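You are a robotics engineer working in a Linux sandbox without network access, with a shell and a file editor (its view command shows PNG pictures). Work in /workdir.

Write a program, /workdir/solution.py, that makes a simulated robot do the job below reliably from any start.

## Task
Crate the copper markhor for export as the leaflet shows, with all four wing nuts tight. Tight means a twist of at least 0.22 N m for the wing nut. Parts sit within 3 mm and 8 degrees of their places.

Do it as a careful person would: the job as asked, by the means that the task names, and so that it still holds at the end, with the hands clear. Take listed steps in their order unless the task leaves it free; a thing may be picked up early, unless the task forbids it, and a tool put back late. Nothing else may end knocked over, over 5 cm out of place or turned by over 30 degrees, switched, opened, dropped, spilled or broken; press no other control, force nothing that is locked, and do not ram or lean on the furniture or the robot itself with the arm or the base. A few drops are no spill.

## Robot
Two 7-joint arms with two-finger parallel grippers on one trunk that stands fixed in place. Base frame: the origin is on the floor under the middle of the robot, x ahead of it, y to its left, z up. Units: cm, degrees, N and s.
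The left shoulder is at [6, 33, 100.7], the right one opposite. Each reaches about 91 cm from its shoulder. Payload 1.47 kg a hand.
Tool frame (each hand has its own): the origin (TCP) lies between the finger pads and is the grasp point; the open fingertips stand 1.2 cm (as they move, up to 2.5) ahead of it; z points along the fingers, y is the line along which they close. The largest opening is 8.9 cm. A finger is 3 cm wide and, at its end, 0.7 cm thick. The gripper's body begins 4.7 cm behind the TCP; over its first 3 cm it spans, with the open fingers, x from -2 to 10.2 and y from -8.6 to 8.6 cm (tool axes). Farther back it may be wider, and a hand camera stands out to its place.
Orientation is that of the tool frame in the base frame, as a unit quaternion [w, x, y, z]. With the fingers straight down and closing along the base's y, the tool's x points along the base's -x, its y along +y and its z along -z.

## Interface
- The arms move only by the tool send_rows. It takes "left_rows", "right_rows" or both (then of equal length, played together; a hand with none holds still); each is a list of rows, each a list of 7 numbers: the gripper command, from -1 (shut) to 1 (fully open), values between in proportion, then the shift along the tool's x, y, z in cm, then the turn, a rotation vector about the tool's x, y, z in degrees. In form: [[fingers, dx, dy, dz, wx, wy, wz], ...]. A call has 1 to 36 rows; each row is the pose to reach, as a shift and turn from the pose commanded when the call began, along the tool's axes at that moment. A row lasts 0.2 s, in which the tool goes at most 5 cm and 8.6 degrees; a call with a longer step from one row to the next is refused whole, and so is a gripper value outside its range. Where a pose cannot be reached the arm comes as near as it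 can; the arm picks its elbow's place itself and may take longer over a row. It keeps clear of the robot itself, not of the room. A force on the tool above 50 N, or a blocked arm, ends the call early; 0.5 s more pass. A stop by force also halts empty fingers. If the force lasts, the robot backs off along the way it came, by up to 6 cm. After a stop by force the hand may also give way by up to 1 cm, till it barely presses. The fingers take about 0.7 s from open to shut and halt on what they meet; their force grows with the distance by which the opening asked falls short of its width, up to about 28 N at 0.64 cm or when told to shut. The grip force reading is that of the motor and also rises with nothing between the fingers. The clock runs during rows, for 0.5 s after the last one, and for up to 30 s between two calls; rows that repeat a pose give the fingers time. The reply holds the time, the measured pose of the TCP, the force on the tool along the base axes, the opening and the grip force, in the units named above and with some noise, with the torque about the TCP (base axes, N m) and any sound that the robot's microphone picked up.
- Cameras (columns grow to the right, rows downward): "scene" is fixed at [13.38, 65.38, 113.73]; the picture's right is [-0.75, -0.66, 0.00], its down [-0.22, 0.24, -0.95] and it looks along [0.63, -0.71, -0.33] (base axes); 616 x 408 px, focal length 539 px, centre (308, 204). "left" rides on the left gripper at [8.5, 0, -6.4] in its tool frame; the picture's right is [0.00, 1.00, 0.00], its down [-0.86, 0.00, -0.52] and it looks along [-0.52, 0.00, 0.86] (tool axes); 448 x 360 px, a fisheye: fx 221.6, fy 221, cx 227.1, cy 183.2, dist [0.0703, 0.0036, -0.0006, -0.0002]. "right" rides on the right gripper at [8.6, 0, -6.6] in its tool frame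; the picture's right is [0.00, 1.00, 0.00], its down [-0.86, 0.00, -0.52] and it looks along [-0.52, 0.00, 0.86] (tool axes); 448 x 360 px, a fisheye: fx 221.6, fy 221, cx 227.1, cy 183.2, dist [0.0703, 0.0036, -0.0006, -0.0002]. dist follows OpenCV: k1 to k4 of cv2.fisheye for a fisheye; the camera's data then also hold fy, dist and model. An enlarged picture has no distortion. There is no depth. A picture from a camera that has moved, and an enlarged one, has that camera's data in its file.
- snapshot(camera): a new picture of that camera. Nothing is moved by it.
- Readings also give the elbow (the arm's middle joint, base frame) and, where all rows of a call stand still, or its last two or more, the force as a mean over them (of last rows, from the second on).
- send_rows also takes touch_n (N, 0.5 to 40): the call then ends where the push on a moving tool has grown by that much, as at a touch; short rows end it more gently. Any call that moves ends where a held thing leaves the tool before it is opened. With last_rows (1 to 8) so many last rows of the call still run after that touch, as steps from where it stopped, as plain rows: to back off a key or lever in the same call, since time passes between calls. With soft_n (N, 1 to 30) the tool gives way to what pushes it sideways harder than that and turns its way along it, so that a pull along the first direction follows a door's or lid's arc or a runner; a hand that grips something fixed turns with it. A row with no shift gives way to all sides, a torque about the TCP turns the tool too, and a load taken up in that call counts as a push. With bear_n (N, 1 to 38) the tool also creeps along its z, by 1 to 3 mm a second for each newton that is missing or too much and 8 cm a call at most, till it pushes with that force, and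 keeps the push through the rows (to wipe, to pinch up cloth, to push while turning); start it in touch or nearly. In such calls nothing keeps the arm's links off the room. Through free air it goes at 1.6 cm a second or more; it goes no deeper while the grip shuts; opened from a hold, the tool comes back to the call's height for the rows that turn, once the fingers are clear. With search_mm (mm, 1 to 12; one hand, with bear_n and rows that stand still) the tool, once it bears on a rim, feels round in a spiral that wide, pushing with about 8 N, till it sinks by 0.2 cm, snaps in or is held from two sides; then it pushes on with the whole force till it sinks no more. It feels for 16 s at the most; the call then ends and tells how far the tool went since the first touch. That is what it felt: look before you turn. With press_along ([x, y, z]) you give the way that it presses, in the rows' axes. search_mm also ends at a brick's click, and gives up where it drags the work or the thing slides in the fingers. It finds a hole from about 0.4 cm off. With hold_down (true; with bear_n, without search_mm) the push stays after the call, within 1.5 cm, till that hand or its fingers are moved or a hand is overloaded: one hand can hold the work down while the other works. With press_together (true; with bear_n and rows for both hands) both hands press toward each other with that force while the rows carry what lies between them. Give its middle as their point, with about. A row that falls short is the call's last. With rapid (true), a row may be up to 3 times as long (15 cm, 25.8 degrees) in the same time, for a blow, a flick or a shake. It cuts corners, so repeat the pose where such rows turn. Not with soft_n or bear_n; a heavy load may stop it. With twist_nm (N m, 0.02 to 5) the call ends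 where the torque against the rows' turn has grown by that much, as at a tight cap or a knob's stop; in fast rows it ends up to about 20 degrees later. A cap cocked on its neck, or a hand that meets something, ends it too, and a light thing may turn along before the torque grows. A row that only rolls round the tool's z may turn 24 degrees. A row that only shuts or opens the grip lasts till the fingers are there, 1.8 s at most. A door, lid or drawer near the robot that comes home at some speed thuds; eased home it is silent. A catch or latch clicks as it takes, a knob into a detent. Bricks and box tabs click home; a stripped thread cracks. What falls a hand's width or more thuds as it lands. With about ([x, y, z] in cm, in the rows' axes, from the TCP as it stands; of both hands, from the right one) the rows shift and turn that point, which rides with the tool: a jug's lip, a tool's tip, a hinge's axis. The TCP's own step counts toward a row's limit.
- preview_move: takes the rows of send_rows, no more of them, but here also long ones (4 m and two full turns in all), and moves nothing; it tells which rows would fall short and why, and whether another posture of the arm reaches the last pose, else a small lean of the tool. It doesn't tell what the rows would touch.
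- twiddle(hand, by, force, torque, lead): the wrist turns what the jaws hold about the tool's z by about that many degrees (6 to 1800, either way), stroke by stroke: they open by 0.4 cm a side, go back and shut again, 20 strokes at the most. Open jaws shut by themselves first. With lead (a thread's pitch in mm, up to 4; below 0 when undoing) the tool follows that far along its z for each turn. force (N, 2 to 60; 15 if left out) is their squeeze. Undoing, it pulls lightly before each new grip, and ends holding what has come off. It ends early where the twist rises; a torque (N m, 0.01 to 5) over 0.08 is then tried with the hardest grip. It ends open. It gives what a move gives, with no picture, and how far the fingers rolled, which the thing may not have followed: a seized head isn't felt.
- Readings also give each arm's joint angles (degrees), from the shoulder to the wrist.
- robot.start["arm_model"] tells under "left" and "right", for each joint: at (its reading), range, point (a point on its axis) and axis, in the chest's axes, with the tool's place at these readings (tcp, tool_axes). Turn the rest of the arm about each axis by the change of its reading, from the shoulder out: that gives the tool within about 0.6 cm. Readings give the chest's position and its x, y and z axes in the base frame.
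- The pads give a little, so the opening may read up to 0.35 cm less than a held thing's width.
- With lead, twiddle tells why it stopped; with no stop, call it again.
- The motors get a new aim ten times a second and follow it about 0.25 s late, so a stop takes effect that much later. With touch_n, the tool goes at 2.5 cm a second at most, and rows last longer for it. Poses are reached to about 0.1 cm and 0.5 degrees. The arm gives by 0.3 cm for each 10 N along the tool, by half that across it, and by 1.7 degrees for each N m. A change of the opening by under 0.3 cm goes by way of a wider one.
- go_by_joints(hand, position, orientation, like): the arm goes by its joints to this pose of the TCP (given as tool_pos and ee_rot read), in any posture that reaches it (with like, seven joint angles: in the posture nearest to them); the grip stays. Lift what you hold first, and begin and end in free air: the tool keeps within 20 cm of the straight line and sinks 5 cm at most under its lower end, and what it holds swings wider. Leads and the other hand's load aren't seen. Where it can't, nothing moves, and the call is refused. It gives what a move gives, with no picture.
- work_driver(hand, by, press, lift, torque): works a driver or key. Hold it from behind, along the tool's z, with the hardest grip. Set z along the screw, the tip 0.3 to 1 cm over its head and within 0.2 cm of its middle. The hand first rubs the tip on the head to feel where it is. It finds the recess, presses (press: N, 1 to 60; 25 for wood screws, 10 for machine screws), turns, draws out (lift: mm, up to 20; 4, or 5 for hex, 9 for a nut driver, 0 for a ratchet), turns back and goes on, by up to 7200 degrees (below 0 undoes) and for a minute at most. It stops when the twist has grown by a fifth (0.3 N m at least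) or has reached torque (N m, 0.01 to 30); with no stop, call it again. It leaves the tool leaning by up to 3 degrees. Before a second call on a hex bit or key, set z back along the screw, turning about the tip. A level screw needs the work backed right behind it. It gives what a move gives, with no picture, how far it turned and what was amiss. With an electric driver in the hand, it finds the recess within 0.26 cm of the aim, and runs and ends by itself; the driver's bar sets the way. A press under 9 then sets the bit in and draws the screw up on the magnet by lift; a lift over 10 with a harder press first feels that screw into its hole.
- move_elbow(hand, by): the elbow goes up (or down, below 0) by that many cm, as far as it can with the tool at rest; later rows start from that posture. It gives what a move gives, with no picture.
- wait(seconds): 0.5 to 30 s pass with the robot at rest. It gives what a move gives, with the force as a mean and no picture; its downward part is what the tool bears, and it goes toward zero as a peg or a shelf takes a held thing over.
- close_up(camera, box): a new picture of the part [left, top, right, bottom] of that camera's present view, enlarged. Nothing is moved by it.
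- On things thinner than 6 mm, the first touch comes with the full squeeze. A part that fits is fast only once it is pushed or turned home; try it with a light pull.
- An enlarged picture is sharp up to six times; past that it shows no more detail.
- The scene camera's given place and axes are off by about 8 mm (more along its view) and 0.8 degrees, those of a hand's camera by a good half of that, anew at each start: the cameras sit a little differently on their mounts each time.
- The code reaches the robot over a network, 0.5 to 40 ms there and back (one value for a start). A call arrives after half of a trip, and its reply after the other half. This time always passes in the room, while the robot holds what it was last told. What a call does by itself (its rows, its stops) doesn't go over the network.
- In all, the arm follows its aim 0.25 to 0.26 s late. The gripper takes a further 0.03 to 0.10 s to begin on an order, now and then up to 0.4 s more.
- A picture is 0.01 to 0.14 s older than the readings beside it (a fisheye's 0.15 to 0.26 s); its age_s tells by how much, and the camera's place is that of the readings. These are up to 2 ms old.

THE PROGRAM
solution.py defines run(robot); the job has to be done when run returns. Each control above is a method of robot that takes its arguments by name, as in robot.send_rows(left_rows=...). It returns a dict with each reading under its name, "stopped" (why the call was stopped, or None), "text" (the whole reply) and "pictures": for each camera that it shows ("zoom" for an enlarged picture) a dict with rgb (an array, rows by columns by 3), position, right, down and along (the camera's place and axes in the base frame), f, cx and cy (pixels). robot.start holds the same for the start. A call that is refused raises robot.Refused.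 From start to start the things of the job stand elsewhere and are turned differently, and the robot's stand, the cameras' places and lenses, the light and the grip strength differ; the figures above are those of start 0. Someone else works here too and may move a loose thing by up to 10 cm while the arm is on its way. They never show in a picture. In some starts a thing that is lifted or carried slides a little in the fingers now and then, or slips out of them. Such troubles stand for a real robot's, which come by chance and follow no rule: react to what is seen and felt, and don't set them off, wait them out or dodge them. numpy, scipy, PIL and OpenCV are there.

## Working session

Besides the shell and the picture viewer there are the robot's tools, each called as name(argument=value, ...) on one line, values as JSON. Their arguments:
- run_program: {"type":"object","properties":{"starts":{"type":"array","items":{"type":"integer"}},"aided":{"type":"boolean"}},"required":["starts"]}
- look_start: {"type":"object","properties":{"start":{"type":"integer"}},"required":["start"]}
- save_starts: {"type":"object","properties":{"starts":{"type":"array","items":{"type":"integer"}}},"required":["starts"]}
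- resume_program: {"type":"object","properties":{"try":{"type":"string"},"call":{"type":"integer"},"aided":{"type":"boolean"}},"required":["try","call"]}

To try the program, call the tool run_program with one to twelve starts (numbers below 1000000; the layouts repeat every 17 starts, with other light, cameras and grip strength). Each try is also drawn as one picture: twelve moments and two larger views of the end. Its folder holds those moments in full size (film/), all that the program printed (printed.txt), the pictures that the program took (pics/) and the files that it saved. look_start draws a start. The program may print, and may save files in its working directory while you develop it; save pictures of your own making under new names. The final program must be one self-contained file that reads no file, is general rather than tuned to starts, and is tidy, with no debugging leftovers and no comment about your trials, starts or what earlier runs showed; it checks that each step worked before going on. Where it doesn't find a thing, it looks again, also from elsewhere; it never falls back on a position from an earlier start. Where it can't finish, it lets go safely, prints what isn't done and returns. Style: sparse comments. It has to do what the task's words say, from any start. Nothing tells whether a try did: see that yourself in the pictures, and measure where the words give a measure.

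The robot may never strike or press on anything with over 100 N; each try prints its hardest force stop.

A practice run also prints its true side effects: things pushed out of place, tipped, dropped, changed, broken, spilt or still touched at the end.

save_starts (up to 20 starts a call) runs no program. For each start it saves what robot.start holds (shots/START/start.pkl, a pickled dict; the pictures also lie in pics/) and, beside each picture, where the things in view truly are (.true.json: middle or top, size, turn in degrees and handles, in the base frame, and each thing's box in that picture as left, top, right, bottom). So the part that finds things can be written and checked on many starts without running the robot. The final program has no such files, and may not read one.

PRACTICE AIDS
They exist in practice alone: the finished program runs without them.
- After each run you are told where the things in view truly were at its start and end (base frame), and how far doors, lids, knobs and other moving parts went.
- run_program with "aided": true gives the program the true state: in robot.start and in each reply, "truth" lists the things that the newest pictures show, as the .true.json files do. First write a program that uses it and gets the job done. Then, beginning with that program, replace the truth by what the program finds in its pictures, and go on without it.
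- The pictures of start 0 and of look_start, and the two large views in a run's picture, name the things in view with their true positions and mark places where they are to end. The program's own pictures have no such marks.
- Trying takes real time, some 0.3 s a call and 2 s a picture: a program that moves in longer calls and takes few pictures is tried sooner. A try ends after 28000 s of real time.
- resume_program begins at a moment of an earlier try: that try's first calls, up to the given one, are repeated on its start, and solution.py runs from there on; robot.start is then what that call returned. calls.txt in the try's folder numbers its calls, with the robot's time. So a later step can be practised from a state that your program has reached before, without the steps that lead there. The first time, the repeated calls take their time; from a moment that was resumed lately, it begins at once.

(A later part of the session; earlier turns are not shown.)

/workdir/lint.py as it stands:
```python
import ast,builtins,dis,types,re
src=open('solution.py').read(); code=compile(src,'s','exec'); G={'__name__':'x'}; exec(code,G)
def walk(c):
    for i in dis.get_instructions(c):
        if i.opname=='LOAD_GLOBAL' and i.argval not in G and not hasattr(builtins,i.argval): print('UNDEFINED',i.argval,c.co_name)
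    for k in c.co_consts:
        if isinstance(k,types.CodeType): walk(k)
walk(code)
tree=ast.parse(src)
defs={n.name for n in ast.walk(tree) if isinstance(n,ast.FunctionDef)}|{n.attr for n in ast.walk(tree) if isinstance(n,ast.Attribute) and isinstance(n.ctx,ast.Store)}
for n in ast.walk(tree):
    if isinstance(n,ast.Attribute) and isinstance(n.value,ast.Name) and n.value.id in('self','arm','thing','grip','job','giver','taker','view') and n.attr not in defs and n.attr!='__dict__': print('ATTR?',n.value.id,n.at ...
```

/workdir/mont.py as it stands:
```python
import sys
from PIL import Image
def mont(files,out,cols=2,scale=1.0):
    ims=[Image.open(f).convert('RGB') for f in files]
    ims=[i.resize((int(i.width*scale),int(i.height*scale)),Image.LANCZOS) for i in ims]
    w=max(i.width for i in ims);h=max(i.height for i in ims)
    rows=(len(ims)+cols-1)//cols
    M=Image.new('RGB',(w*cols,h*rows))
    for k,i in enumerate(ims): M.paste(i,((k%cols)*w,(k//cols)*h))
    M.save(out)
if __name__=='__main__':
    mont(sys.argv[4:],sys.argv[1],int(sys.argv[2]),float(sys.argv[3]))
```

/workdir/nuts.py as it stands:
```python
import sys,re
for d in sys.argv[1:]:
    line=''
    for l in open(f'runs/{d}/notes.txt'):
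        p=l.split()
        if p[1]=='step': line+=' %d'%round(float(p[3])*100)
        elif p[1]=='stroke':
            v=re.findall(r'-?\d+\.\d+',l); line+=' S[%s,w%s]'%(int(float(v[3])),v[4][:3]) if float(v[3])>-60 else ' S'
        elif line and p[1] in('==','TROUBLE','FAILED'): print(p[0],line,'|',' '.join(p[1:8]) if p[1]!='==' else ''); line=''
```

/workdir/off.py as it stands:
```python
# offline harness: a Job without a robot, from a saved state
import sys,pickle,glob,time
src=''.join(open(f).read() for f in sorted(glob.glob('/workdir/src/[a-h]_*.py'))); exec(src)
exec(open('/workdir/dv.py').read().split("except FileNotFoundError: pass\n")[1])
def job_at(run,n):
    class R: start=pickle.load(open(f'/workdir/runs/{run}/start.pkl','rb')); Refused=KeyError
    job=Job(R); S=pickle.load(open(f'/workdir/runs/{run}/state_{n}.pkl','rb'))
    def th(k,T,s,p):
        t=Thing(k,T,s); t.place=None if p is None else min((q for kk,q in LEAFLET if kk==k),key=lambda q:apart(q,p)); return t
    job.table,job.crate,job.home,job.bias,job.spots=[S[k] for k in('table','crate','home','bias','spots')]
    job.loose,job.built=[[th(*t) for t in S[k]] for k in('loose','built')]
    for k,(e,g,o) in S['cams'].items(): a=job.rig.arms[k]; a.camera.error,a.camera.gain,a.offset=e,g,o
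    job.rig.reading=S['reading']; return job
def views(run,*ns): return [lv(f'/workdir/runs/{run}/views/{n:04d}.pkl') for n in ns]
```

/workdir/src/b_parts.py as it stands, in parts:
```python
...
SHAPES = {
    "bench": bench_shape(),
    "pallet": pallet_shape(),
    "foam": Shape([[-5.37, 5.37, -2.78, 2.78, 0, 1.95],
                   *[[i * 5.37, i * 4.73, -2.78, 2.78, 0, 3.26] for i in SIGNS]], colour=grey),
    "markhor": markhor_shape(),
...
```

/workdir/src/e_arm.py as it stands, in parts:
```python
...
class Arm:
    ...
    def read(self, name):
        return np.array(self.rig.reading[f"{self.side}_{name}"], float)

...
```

View /tmp/m.png

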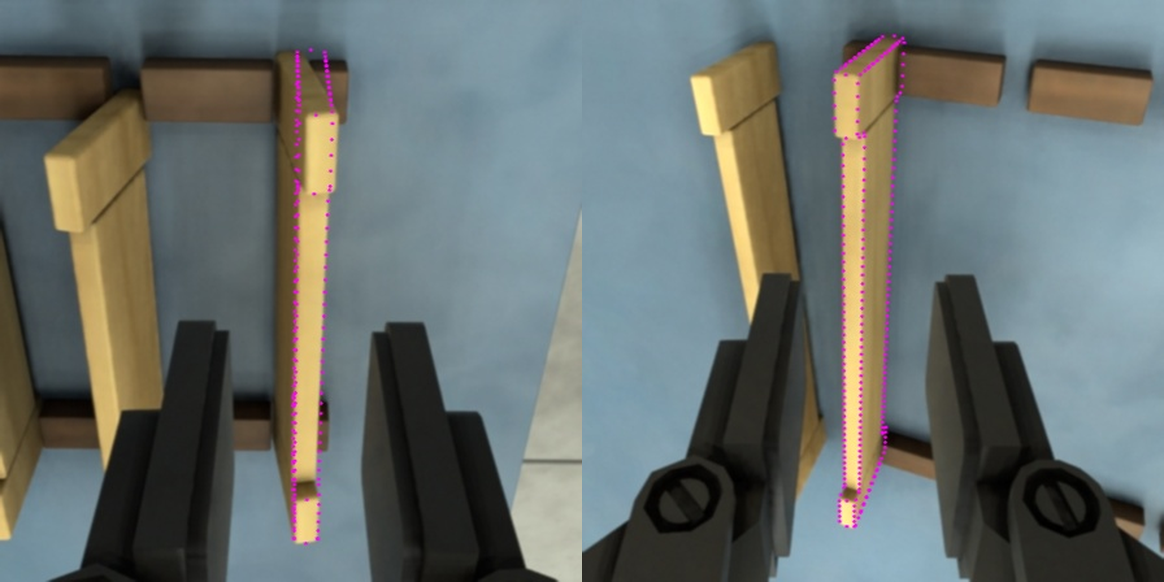

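View /workdir/runs/032_start12/film.png

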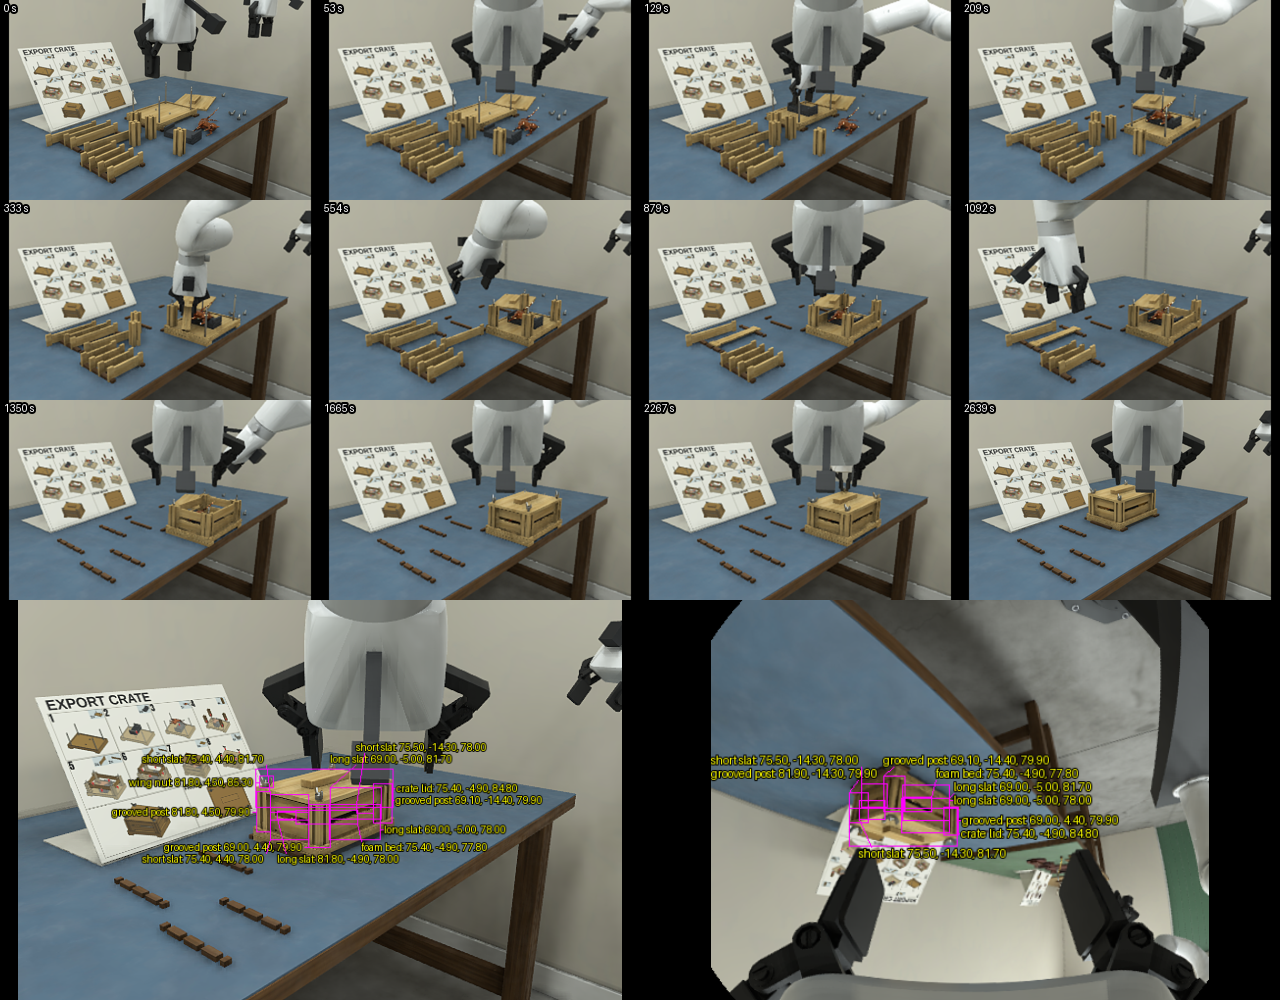

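View /workdir/start0/pics/000_scene.png

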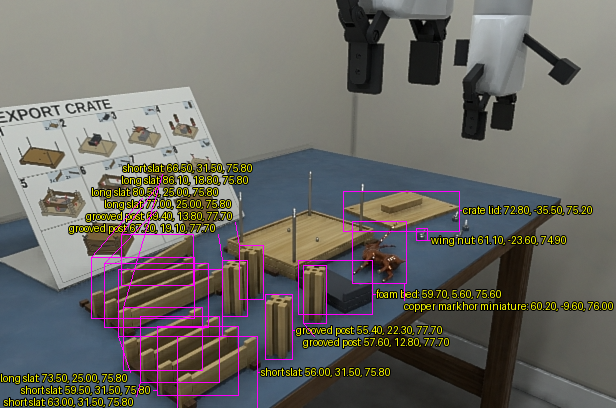

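```bash
cd /workdir && ls; ls runs/032_start12/film | tail; grep -h -E "off (markhor|foam)|sight (markhor|foam)" runs/029*/notes.txt runs/03[012]*/notes.txt | grep off; python3 nuts.py 032_start12 | tail -20
```

```text
__pycache__
build.sh
dev0.py
dv.py
ed.py
lint.py
m_base.py
m_cal.py
m_carve.py
m_limbs.py
m_mark.py
m_parts.py
mont.py
nuts.py
off.py
pics
rep.sh
runs
shots
solution.py
src
src_026
start0
t_find.py
t_heap.py
t_lid.py
t_lie.py
t_nut.py
t_reach.py
t_z.py
tmp
tx.py
vis0.py
02_129s.png
03_209s.png
04_333s.png
05_554s.png
06_879s.png
07_1092s.png
08_1350s.png
09_1665s.png
10_2267s.png
11_2639s.png
107   off foam [0.07 0.01 0.20 1.62]
167   off markhor [0.04 0.13 0.30 1.43]
205   off markhor [0.05 0.10 0.18 0.86]
205   off markhor [0.05 0.10 0.18 0.86]
103   off foam [0.01 0.04 0.14 1.47]
134   off markhor [0.01 0.08 0.16 0.95]
174   off markhor [0.09 0.07 0.18 1.14]
174   off markhor [0.09 0.07 0.18 1.14]
95   off foam [0.06 0.02 0.17 1.68]
128   off markhor [0.06 0.19 0.14 0.85]
180   off markhor [0.58 1.30 0.26 1.92]
180   off markhor [0.58 1.30 0.26 1.92]
209   off markhor [0.61 1.12 0.27 1.97]
238   off markhor [0.01 0.21 0.17 0.90]
292   off markhor [1.04 0.27 0.22 0.87]
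292   off markhor [1.04 0.27 0.22 0.87]
323   off markhor [0.09 0.05 0.25 1.10]
362   off markhor [0.04 0.10 0.25 1.09]
362   off markhor [0.04 0.10 0.25 1.09]
509   off markhor [0.06 0.09 0.20 1.29]
509   off markhor [0.06 0.09 0.20 1.29]
92   off foam [0.01 0.02 0.16 1.52]
119   off markhor [0.07 0.07 0.22 1.17]
157   off markhor [0.03 0.01 0.23 0.85]
157   off markhor [0.03 0.01 0.23 0.85]
205   off markhor [0.04 0.03 0.18 0.80]
205   off markhor [0.04 0.03 0.18 0.80]
107   off foam [0.08 0.01 0.04 0.64]
133   off markhor [0.02 0.05 0.23 1.16]
173   off markhor [0.00 0.01 0.20 1.16]
173   off markhor [0.00 0.01 0.20 1.16]
281   off markhor [0.02 0.02 0.30 0.99]
281   off markhor [0.02 0.02 0.30 0.99]
406   off markhor [0.02 0.04 0.31 1.01]
406   off markhor [0.02 0.04 0.31 1.01]
91   off foam [0.01 0.05 0.18 1.53]
118   off markhor [0.03 0.12 0.21 0.83]
158   off markhor [0.01 0.08 0.24 1.12]
158   off markhor [0.01 0.08 0.24 1.12]
236   off markhor [0.02 0.09 0.24 1.36]
236   off markhor [0.02 0.09 0.24 1.36]
340   off markhor [0.01 0.08 0.23 1.38]
340   off markhor [0.01 0.08 0.23 1.38]
444   off markhor [0.02 0.02 0.20 1.22]
444   off markhor [0.02 0.02 0.20 1.22]
91   off foam [0.03 0.02 0.18 1.68]
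120   off markhor [0.03 0.05 0.26 1.50]
160   off markhor [0.01 0.03 0.25 1.13]
160   off markhor [0.01 0.03 0.25 1.13]
234   off markhor [0.03 0.06 0.19 1.49]
234   off markhor [0.03 0.06 0.19 1.49]
428   off markhor [0.02 0.06 0.30 1.48]
428   off markhor [0.02 0.06 0.30 1.48]
93   off foam [0.00 0.01 0.17 1.58]
122   off markhor [0.02 0.07 0.18 0.92]
161   off markhor [0.03 0.16 0.25 1.47]
161   off markhor [0.03 0.16 0.25 1.47]
234   off markhor [0.01 0.15 0.26 1.25]
234   off markhor [0.01 0.15 0.26 1.25]
396   off markhor [0.06 0.12 0.23 1.35]
396   off markhor [0.06 0.12 0.23 1.35]
1261  S S S S S S S S S S S S -10 2 0 -2 13 14 18 23 25 22 28 26 28 31 28 33 32 34 35 34 33 31 38 33 39 S | 
1383  S S S S S S S S S S S S 1 -3 15 19 23 S 28 27 31 26 33 33 36 31 34 32 34 33 34 33 39 S[37,w1.3] | 
1499  S S S S S S S S S S S S -3 2 -1 1 0 3 0 2 2 S 14 15 20 24 30 36 34 33 33 32 33 34 39 S[-13,w1.3] | 
1614  S S S S S S S S S S S S 2 0 -1 1 3 6 1 0 9 11 14 20 24 24 30 35 29 28 35 35 34 40 S[-46,w1.3] | 
1668  6 6 0 -12 18 33 30 31 S 34 37 34 42 S[87,w1.3] | 
1711  10 3 1 5 23 29 26 34 35 29 34 40 S[2,w1.3] | 
1748  7 0 4 -5 34 39 S[-16,w1.3] | 
1794  6 -5 -2 -1 20 34 31 33 33 33 39 S | 
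```

```bash
cd /workdir && ls -t tmp | head -80 | tr '\n' ' '; echo; ls pics | head; grep -l -i leaf *.py; ls runs | head -20 | tr '\n' ' '; for r in runs/00[1-4]*; do echo $r; ls $r/pics | wc -l; done; python3 - <<'EOF'
exec(open('/workdir/off.py').read())
print(SHAPES['markhor'].bounds, SHAPES['markhor'].middle)
EOF
```

```text
a.png t4.py t3.py e4.py e3.py prof e2.py t2.py e1.py t1.py ed2.py b.png ed1.py body.py g_old.py f_old.py o o1 o2 occ.npy m.png 
off.py
solution.py
001_start0 003_start2 004_start0 005_start2 006_start0 007_start0 008_start0 009_start0 010_start3 011_start17 011_start18 011_start21 011_start23 011_start24 011_start26 011_start27 011_start30 011_start32 011_start33 012_start0 runs/001_start0
26
runs/003_start2
6
runs/004_start0
18
[[-4.05 -7.03 -2.46]
 [ 3.73  7.32  2.66]] [-0.16  0.14  0.1 ]
```

```bash
cd /workdir && ls runs/001_start0/pics runs/003_start2/pics runs/004_start0/pics | grep -v json | tr '\n' ' '; cat runs/001_start0/solution.py | head -60; python3 mont.py /tmp/m.png 5 0.6 runs/001_start0/pics/*.png
```

```text
runs/001_start0/pics: 000_left.png 000_right.png 000_scene.png 001_zoom.png 002_zoom.png 003_zoom.png 004_zoom.png 005_zoom.png 006_zoom.png 007_zoom.png 008_zoom.png 009_zoom.png 010_zoom.png  runs/003_start2/pics: 000_left.png 000_right.png 000_scene.png  runs/004_start0/pics: 000_left.png 000_right.png 000_scene.png 016_right.png 017_zoom.png 018_scene.png 020_right.png 022_right.png 023_scene.png import numpy as np, pickle
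from PIL import Image
def run(robot):
    print({k:(v if k not in('pictures',) else list(v)) for k,v in robot.start.items()})
    print([m for m in dir(robot) if not m.startswith('_')])
    for i,box in enumerate([[0,80,240,290],[0,100,120,190],[100,85,220,175],[0,160,130,240],[100,140,230,220],[40,200,170,290],[200,170,400,290],[330,180,480,290],[70,240,280,408],[210,235,340,365]]):
        r=robot.close_up(camera='scene',box=box)
        z=r['pictures']['zoom']
        print(r['text'], z['rgb'].shape, {k:v for k,v in z.items() if k!='rgb'})
```

View /tmp/m.png

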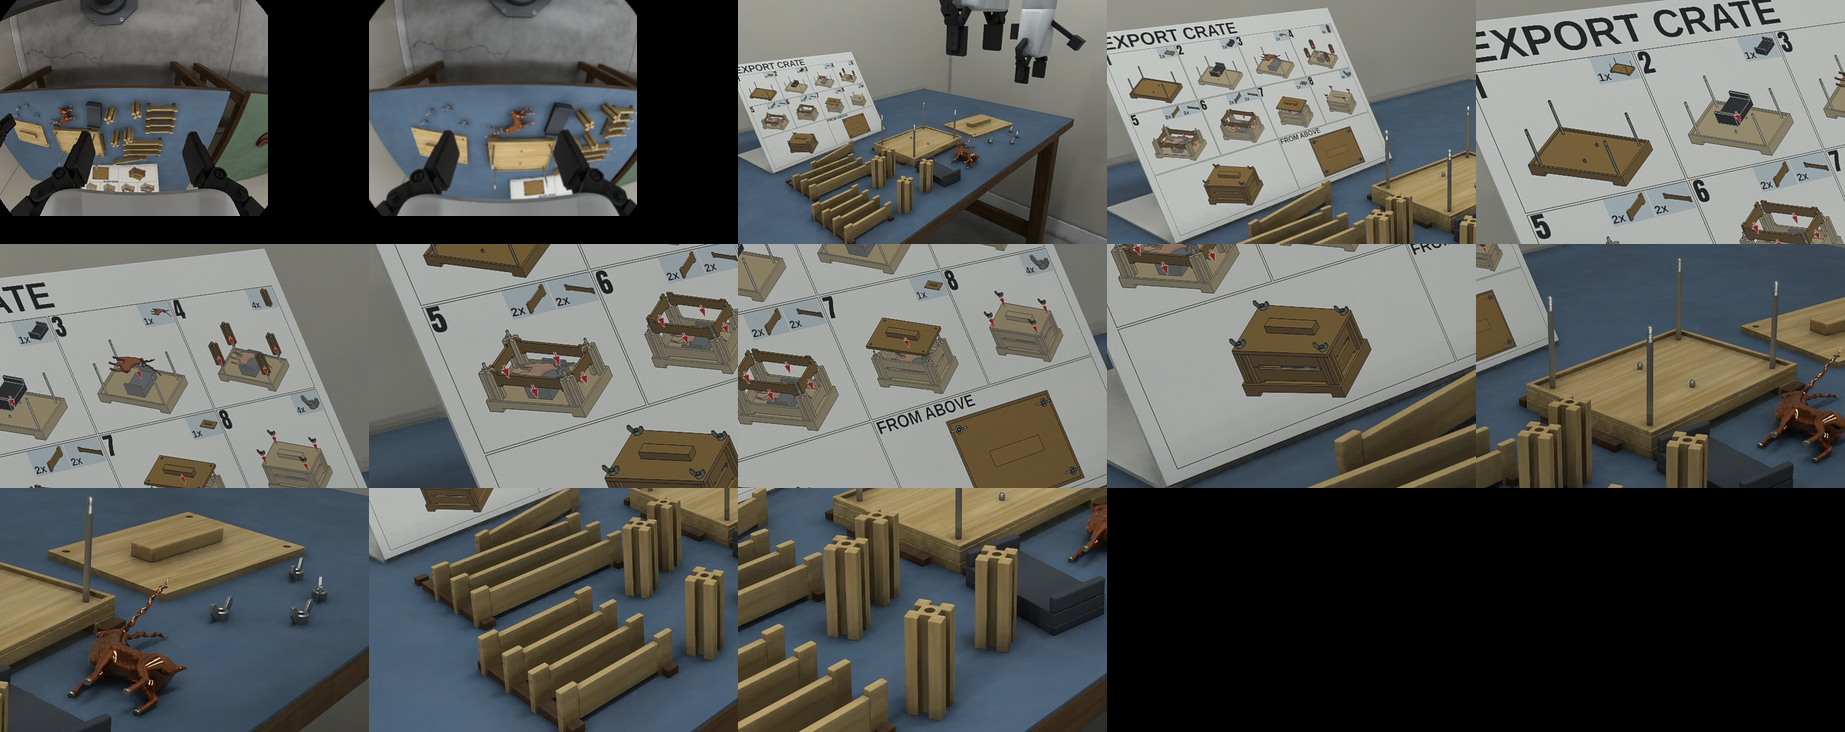

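```bash
cd /workdir && grep -l "0\.58" runs/*/solution.py *.py tmp/*.py 2>/dev/null | head -5; for r in 003_start2 005_start2 006_start0 007_start0 008_start0 009_start0 010_start3 012_start0; do echo "$r: $(ls runs/$r | tr '\n' ' ') pics=$(ls runs/$r/pics/*.png | wc -l)"; done; ls runs | sed -n 21,50p | tr '\n' ' '; grep -n -i "leaflet\|close_up" runs/0{03,05,06,07,08,09,10}*/solution.py | head -20
```

```text
runs/010_start3/solution.py
runs/011_start17/solution.py
runs/011_start18/solution.py
runs/011_start21/solution.py
runs/011_start23/solution.py
003_start2: pics  pics=3
005_start2: calls.txt film film.png log.pkl pics printed.txt solution.py  pics=17
006_start0: calls.txt film film.png log.pkl pics printed.txt solution.py  pics=44
007_start0: calls.txt film film.png log.pkl pics printed.txt solution.py  pics=40
008_start0: calls.txt film film.png log.pkl pics printed.txt solution.py  pics=16
009_start0: calls.txt film film.png log.pkl pics printed.txt solution.py  pics=43
010_start3: calls.txt film film.png log.pkl pics printed.txt solution.py  pics=26
012_start0: calls.txt film film.png notes.txt pics printed.txt show solution.py start.pkl state_62.pkl texts.txt views  pics=23
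013_start0 014_start0 015_start0 016_start0 017_start0 018_start0 019_start1 019_start2 019_start3 019_start6 020_start1 020_start3 020_start6 021_start1 021_start6 022_start6 023_start3 023_start6 024_start1 024_start6 025_start0 025_start1 025_start2 025_start4 025_start5 025_start6 026_start0 026_start1 026_start2 026_start4 runs/005_start2/solution.py:35:        r=s.call('snapshot',camera=cam) if box is None else s.call('close_up',camera=cam,box=box)
runs/006_start0/solution.py:35:        r=s.call('snapshot',camera=cam) if box is None else s.call('close_up',camera=cam,box=box)
runs/007_start0/solution.py:35:        r=s.call('snapshot',camera=cam) if box is None else s.call('close_up',camera=cam,box=box)
runs/008_start0/solution.py:35:        r=s.call('snapshot',camera=cam) if box is None else s.call('close_up',camera=cam,box=box)
runs/009_start0/solution.py:35:        r=s.call('snapshot',camera=cam) if box is None else s.call('close_up',camera=cam,box=box)
runs/010_start3/solution.py:390:        reply = self.rig.robot.close_up(camera=self.name, box=box) if box else self.rig.robot.snapshot(camera=self.name)
runs/010_start3/solution.py:532:        r=robot.close_up(camera=arm.side,box=box) if box else robot.snapshot(camera=arm.side)grep: runs/003*/solution.py: No such file or directory
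```

```bash
cd /workdir && grep -n "0\.58" runs/010_start3/solution.py; tail -25 runs/005_start2/solution.py; python3 mont.py /tmp/m.png 5 0.7 runs/005_start2/pics/*.png
```

```text
186:        [(1.25, 3.61, 0.58, 0.46), (1.04, 5.43, 0.57, 0.23), (0.78, 6.72, 0.56, 0.19), (0.99, 7.44, 0.52, 0.21)],
        r=np.hypot(x,y)+1e-12; t=np.arctan2(r,z); k=P['dist']
        td=t*(1+k[0]*t**2+k[1]*t**4+k[2]*t**6+k[3]*t**8)
        return np.c_[P['cx']+P['f']*td*x/r,P['cy']+P['fy']*td*y/r]
    return np.c_[P['cx']+P['f']*x/z,P['cy']+P['f']*y/z]
def box(u,v,w): return [int(u-w/2),int(v-w/2),int(u+w/2),int(v+w/2)]
def run(robot):
    b=Bot(robot)
    b.move('right',[48,-25,104],tool(90))
    b.move('right',[50,-25,104],tool(20))
    b.move('left',[48,25,106],tool(-90))
    b.move('left',[55,30,106],tool(-10,30))
    b.move('left',[86,20,98],tool(-5,80))
    b.pic('left'); b.pic('scene')
    for v in (150,215):
        for u in (140,200,260,320):
            b.pic('left',box(u,v,74))
    b.move('left',[55,30,106],tool(-10,30))
    b.move('left',[45,40,106],tool(-10,10))
    b.move('right',[70,-4,95],tool(10,28))
    b.move('right',[66,-2.5,92],tool(0,0))
    b.pic('scene'); b.pic('scene',[280,60,480,200])
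    b.fingers('right',-1)
    b.pic('scene',[280,60,480,200])
    b.pic('right')
    b.save()
```

View /tmp/m.png

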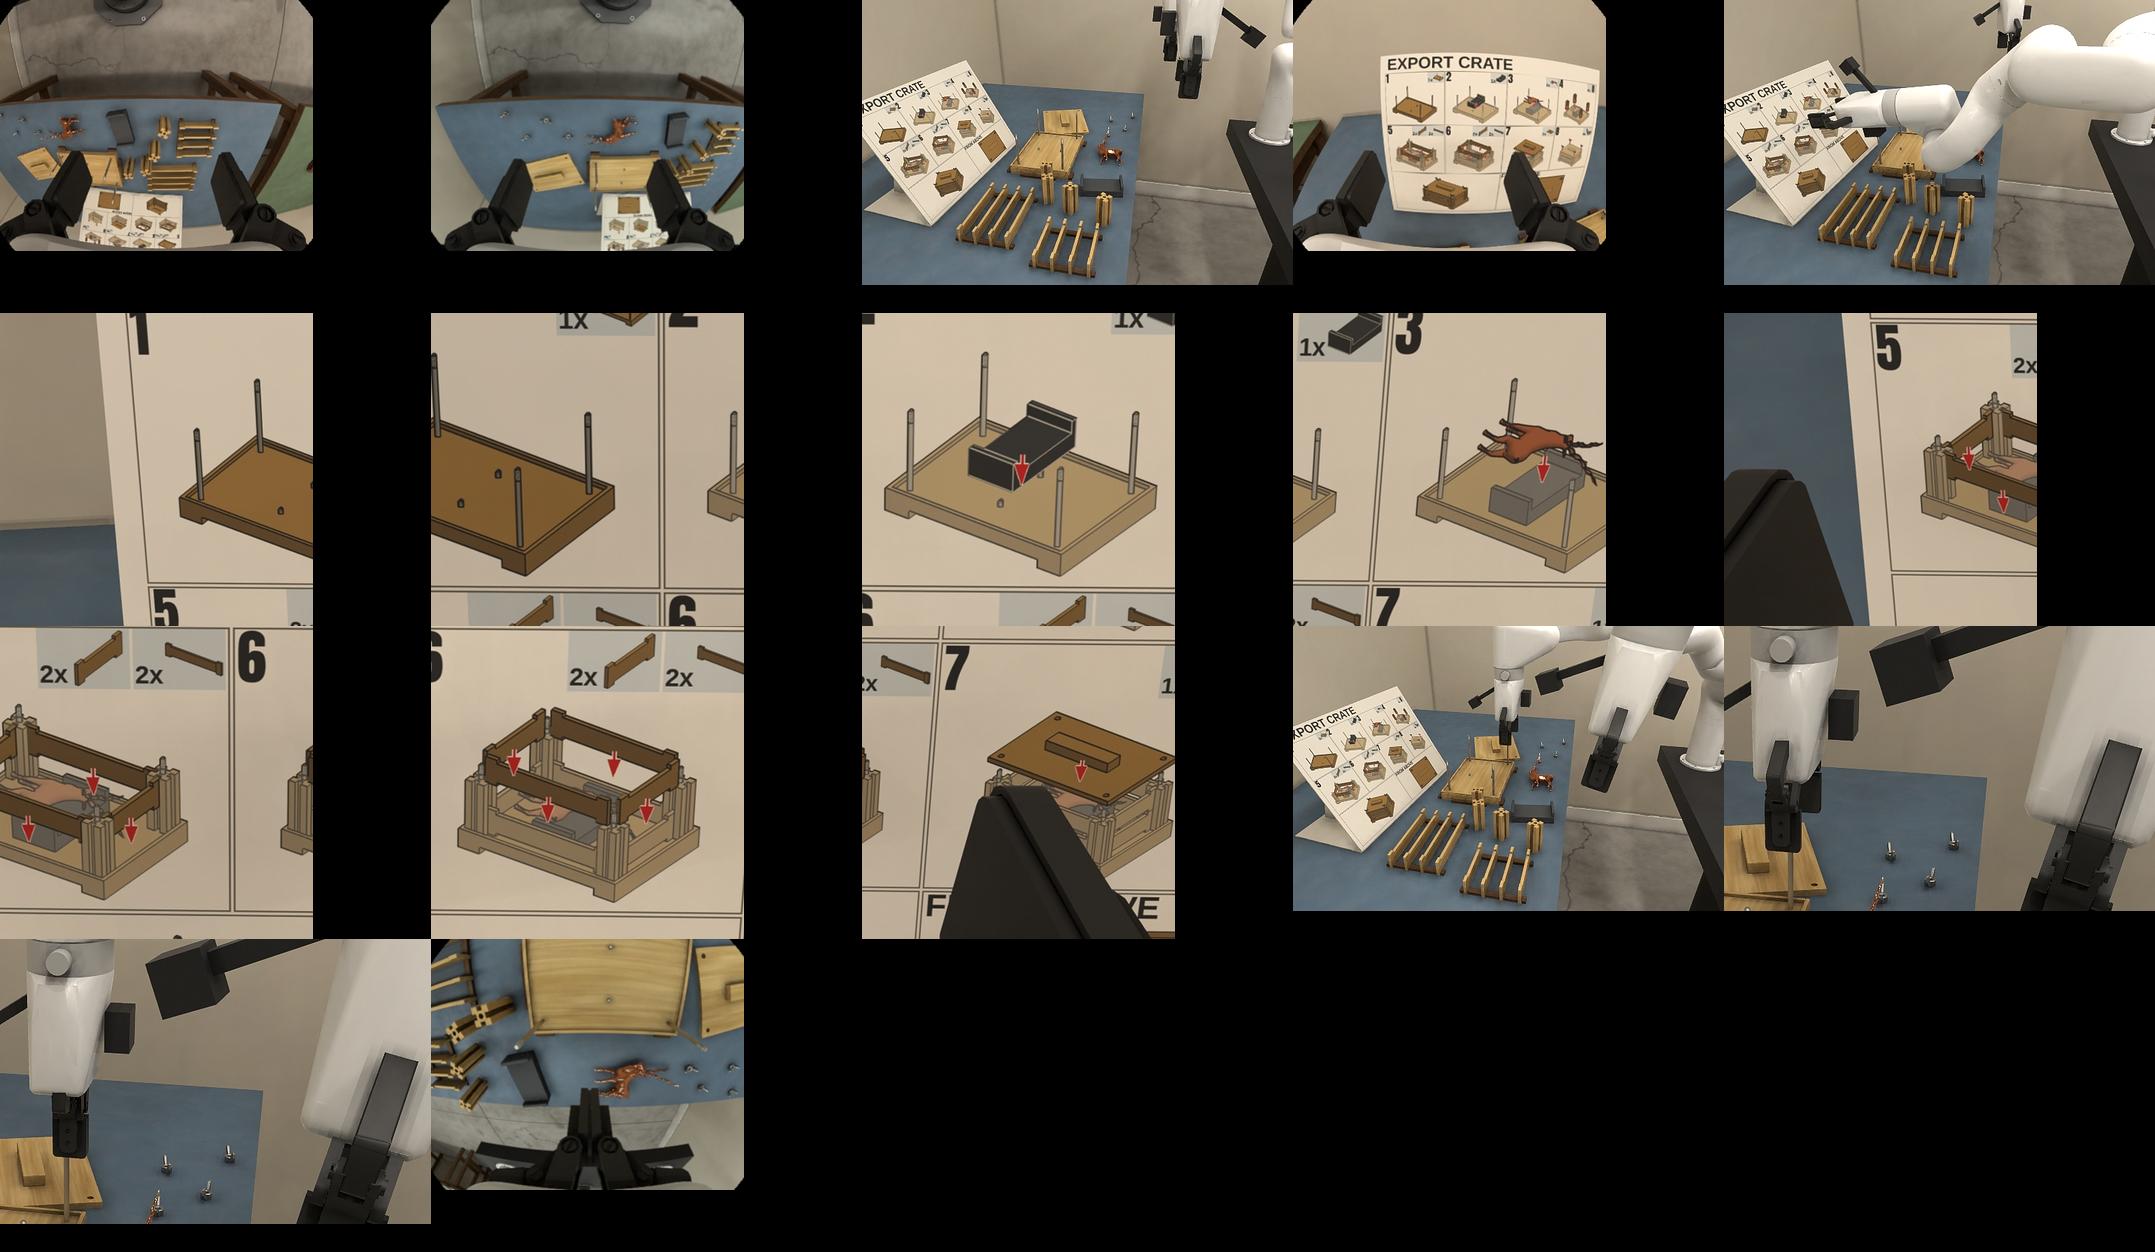

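```bash
cd /workdir && python3 mont.py /tmp/m.png 10 0.3 runs/008_start0/pics/*.png runs/009_start0/pics/*.png runs/010_start3/pics/*.png; grep -n "0\.58\|0\.6" runs/01[234]_start0/solution.py | grep -i markhor | head; ls runs/008_start0/pics/*.png | xargs -n1 basename | tr '\n' ' '
```

```text
runs/012_start0/solution.py:872:MARKHOR_PLACE = flat(0, -0.58, 5.4)
runs/013_start0/solution.py:872:MARKHOR_PLACE = flat(0, -0.58, 5.4)
runs/014_start0/solution.py:901:MARKHOR_PLACE = flat(0, -0.58, 5.4)
000_left.png 000_right.png 000_scene.png 005_left.png 011_left.png 012_zoom.png 014_left.png 020_left.png 021_zoom.png 023_left.png 029_left.png 030_zoom.png 032_left.png 038_left.png 039_zoom.png 065_zoom.png 
```

View /tmp/m.png

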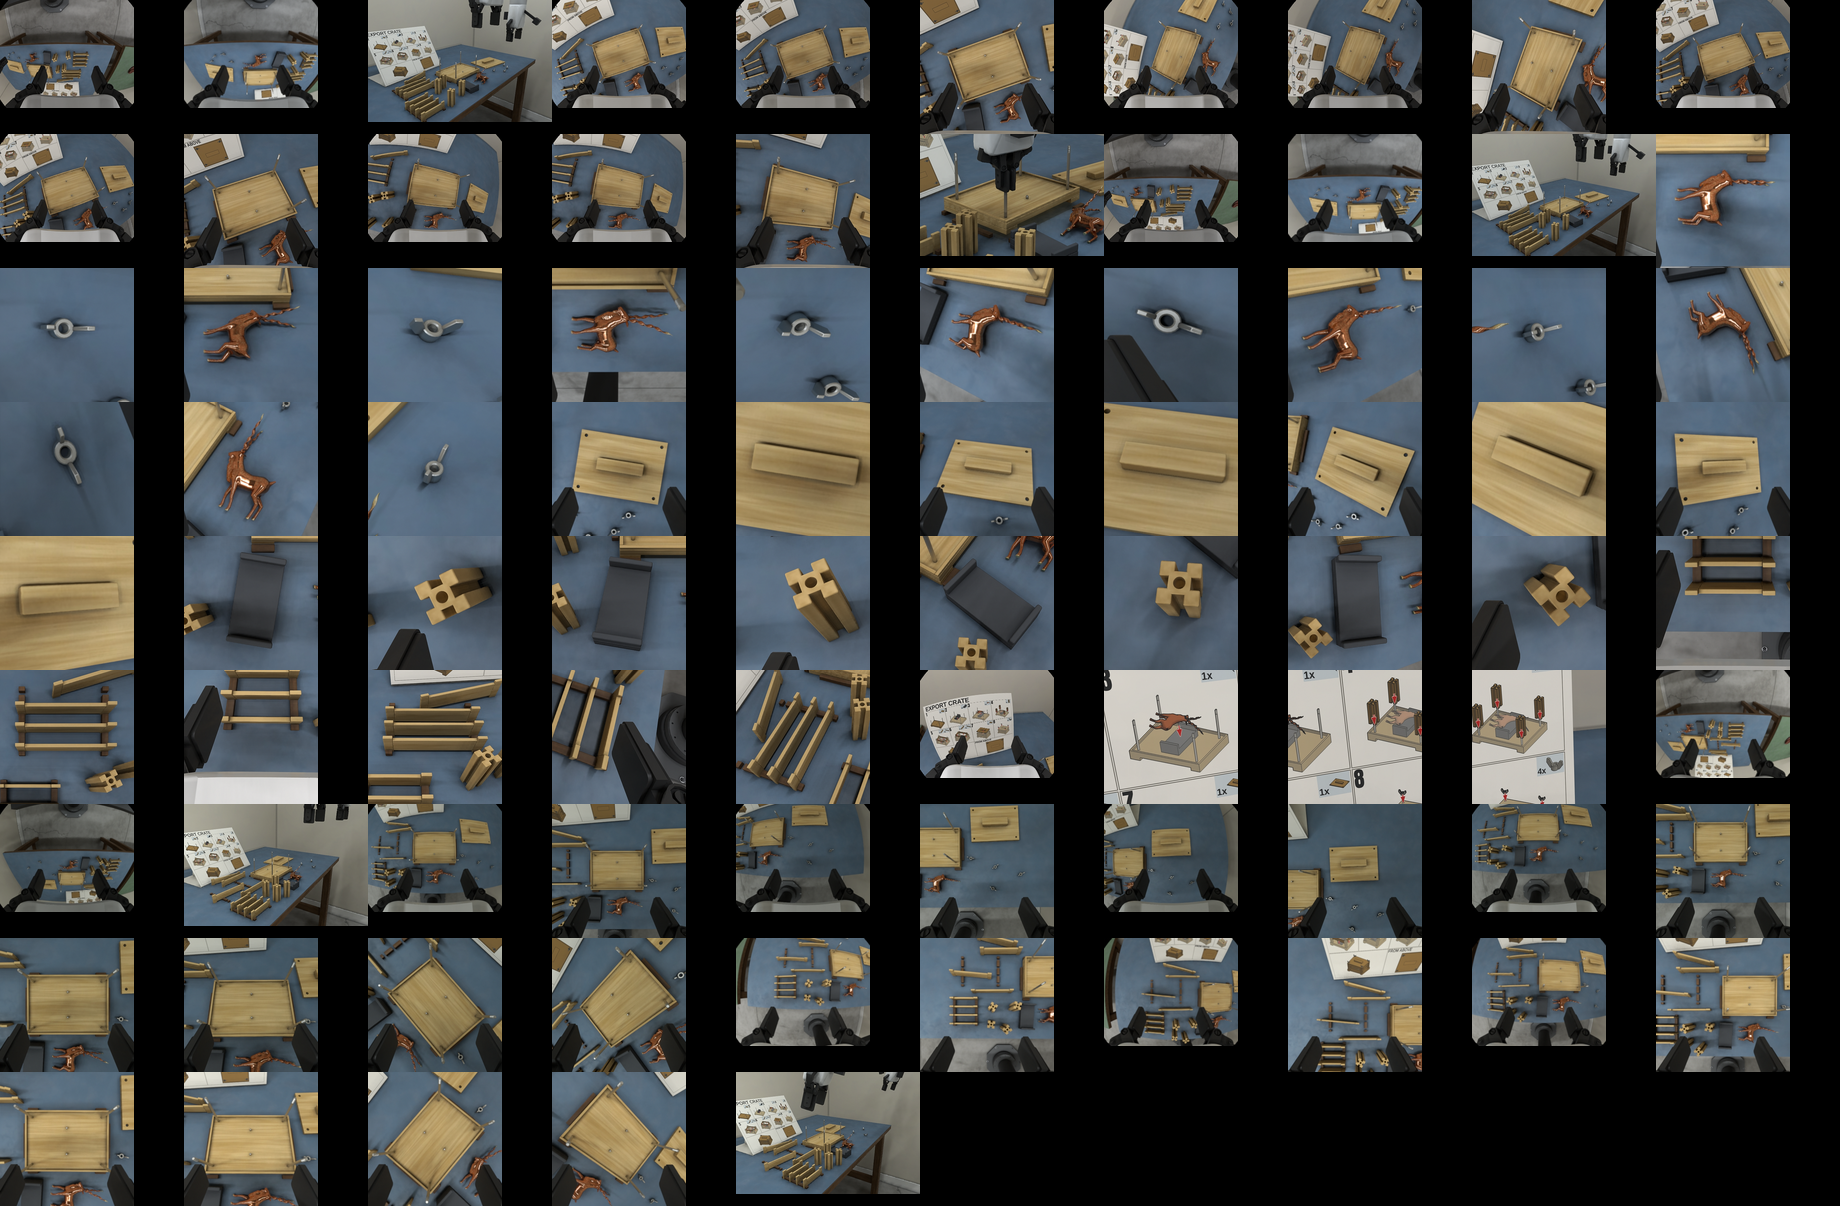

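```bash
cd /workdir; ls; ls src; wc -l src/*.py; cat build.sh; cat src/i_run.py; cat src/z_dev.py
```

```text
__pycache__
build.sh
dev0.py
dv.py
ed.py
lint.py
m_base.py
m_cal.py
m_carve.py
m_limbs.py
m_mark.py
m_parts.py
mont.py
nuts.py
off.py
pics
rep.sh
runs
shots
solution.py
src
src_026
start0
t_find.py
t_heap.py
t_lid.py
t_lie.py
t_nut.py
t_reach.py
t_z.py
tmp
tx.py
vis0.py
a_geom.py
b_parts.py
c_vision.py
d_find.py
e_arm.py
f_bench.py
g_hands.py
h_job.py
i_run.py
x_drop.py
x_nut.py
x_survey.py
z_dev.py
  207 src/a_geom.py
  111 src/b_parts.py
  162 src/c_vision.py
   82 src/d_find.py
  250 src/e_arm.py
  313 src/f_bench.py
  353 src/g_hands.py
  336 src/h_job.py
    8 src/i_run.py
   29 src/x_drop.py
   26 src/x_nut.py
   16 src/x_survey.py
   67 src/z_dev.py
 1960 total
#!/bin/bash
# dev build: ./build.sh 'python body of run'
cd /workdir
cat src/[a-h]_*.py src/z_dev.py > solution.py
echo "def run(robot):" >> solution.py
echo "$1" | sed 's/^/    /' >> solution.py
python3 lint.py
def run(robot):
    job = Job(robot)
    try:
        job.work()
        print("The markhor is crated and all four wing nuts are tight.")
    except (Trouble, Impasse) as reason:
        print(f"Stopped because {reason}. Not done: {job.not_done()}.")
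    job.stand_clear()
# DEV
import pickle, time as _time, os
_SHOTS=[]; _T0=_time.time(); _N=[0]
def _fmt(a):
    if isinstance(a,np.ndarray) and a.shape==(4,4): return '<%.2f %.2f %.2f|%.1f %.1f %.1f>'%(*a[:3,3],*turn_of(a))
    if isinstance(a,np.ndarray): return '['+' '.join('%.2f'%v for v in a.ravel())+']'
    if isinstance(a,(float,np.floating)): return '%.2f'%a
    return str(a)[:150]
def note(*a):
    with open('notes.txt','a') as f: print(_N[0],*map(_fmt,a),file=f)
def show(view,kind,T,screens=(),tag=''):
    im=np.clip(view.image*view.camera.gain,0,255).astype(np.uint8); S=SHAPES[kind] if isinstance(kind,str) else kind; kind=kind if isinstance(kind,str) else 'crate'
    X=apply(T,S.outline(apply(inverse(T),view.eye))[0]); X=X[view.shows(X,screens)]
    for u in view.pixels(X): cv2.circle(im,tuple(int(v) for v in np.round(u*16)),11,(255,0,255),-1,cv2.LINE_AA,4)
    os.makedirs('show',exist_ok=True); cv2.imwrite('show/%04d_%s_%s.jpg'%(_N[0],kind.replace(' ',''),view.camera.name[0]+tag),im[...,::-1])
_take=Camera.take
def _take2(self,points=None):
    v=_take(self,points); os.makedirs('views',exist_ok=True)
    pickle.dump(dict(P=_LAST[0],name=self.name,error=self.error,gain=self.gain,screens=v.screens,given=v.given),open('views/%04d.pkl'%_N[0],'wb')); return v
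Camera.take=_take2
_LAST=[None]
class _Proxy:
    def __init__(s,r,start): s.r=r; s.start=start; s.Refused=r.Refused
    def __getattr__(s,name):
        def f(**k):
            r=getattr(s.r,name)(**k); _N[0]+=1
            if r.get('pictures'): _LAST[0]=list(r['pictures'].values())[0]
            if r.get('truth'): s.truth=r['truth']
            if 'out of reach' in r['text']: note('  ~ out of reach')
            if (r.get('stopped') and 'by as much as was asked' not in r['stopped']) or 'sound' in r['text'].lower() or 'heard' in r['text'].lower(): note('  ~',(r.get('stopped') or '').split(';')[0][11:],[l for l in r['text'].split('\n') if 'sound' in l.lower() or 'heard' in l.lower()])
            with open('texts.txt','a') as g: print(_N[0],name,{a:b for a,b in k.items() if 'rows' not in a},r['text'].replace('\n',' | '),file=g)
            return r
        return f
def save_state(job):
    th=lambda t:(t.kind,t.pose,t.strayed,t.place)
    pickle.dump(dict(table=job.table,crate=job.crate,home=job.home,bias=job.bias,spots=job.spots,loose=[th(t) for t in job.loose],built=[th(t) for t in job.built],cams={k:(a.camera.error,a.camera.gain,a.offset) for k,a in job.rig.arms.items()},reading={k:v for k,v in job.rig.reading.items() if k!='pictures'}),open('state_%d.pkl'%_N[0],'wb'))
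    note('== %d built; real %.0f s, clock %.0f'%(len(job.built),_time.time()-_T0,job.rig.reading['clock']))
def make_job(robot):
    pickle.dump(robot.start,open('start.pkl','wb')); _DROP['rng']=np.random.default_rng(seed_of(robot)); return Job(_Proxy(robot,robot.start))
def dev(f):
    import traceback
    try: f()
    except Exception as t:
        note('FAILED',type(t).__name__,t); print('FAILED',t); open('trace.txt','w').write(traceback.format_exc())
_DROP={'in':None,'want':{},'p':1.0,'rows':22}
_send=Arm.send
def _send2(self,rows,**o):
    if _DROP['in'] is not None and _DROP.get('arm') is self:
        if self.grip>-1 or o or not self.held: _DROP['want'][_DROP['kind']]+=1; _DROP['in']=None
        elif _DROP['in']<len(rows) and (self.pose@pose(rows[min(_DROP['in']+3,len(rows)-1)][1:4]))[0,3]<55: _DROP['want'][_DROP['kind']]+=1; _DROP['in']=None
        elif _DROP['in']<len(rows):
            k=_DROP['in']; _DROP['in']=None; g=float(np.clip(2*(self.width+0.7)/OPEN-1,-1,1))
            rows=[list(r) for r in rows[:k+4]]
            for r in rows[k:]: r[0]=g
            thing,self.held=self.held,None
            self.rig.call('send_rows',**{f'{self.side}_rows':rows}); self.rig.call('send_rows',**{f'{self.side}_rows':[[g]+[0]*6]*2}); self.grip=g
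            thing.pose=self.load; note('FORCED DROP',thing.kind,thing.pose); raise Trouble(f"forced drop of the {thing.kind}")
        else: _DROP['in']-=len(rows)
    return _send(self,rows,**o)
Arm.send=_send2
_grasp=Handler.grasp
def _grasp2(self,plan):
    _grasp(self,plan); k=plan.thing.kind
    if _DROP['want'].get(k,0)>0 and not plan.thing.strayed and _DROP['rng'].random()<(1 if COUNTS[k]==1 else _DROP['p']):
        _DROP['want'][k]-=1; _DROP.update(arm=plan.arm,kind=k); _DROP['in']=int(_DROP['rng'].integers(_DROP.get('from',2),_DROP['rows']))
Handler.grasp=_grasp2
def seed_of(robot): return int(robot.start['pictures']['scene']['rgb'].sum())
```

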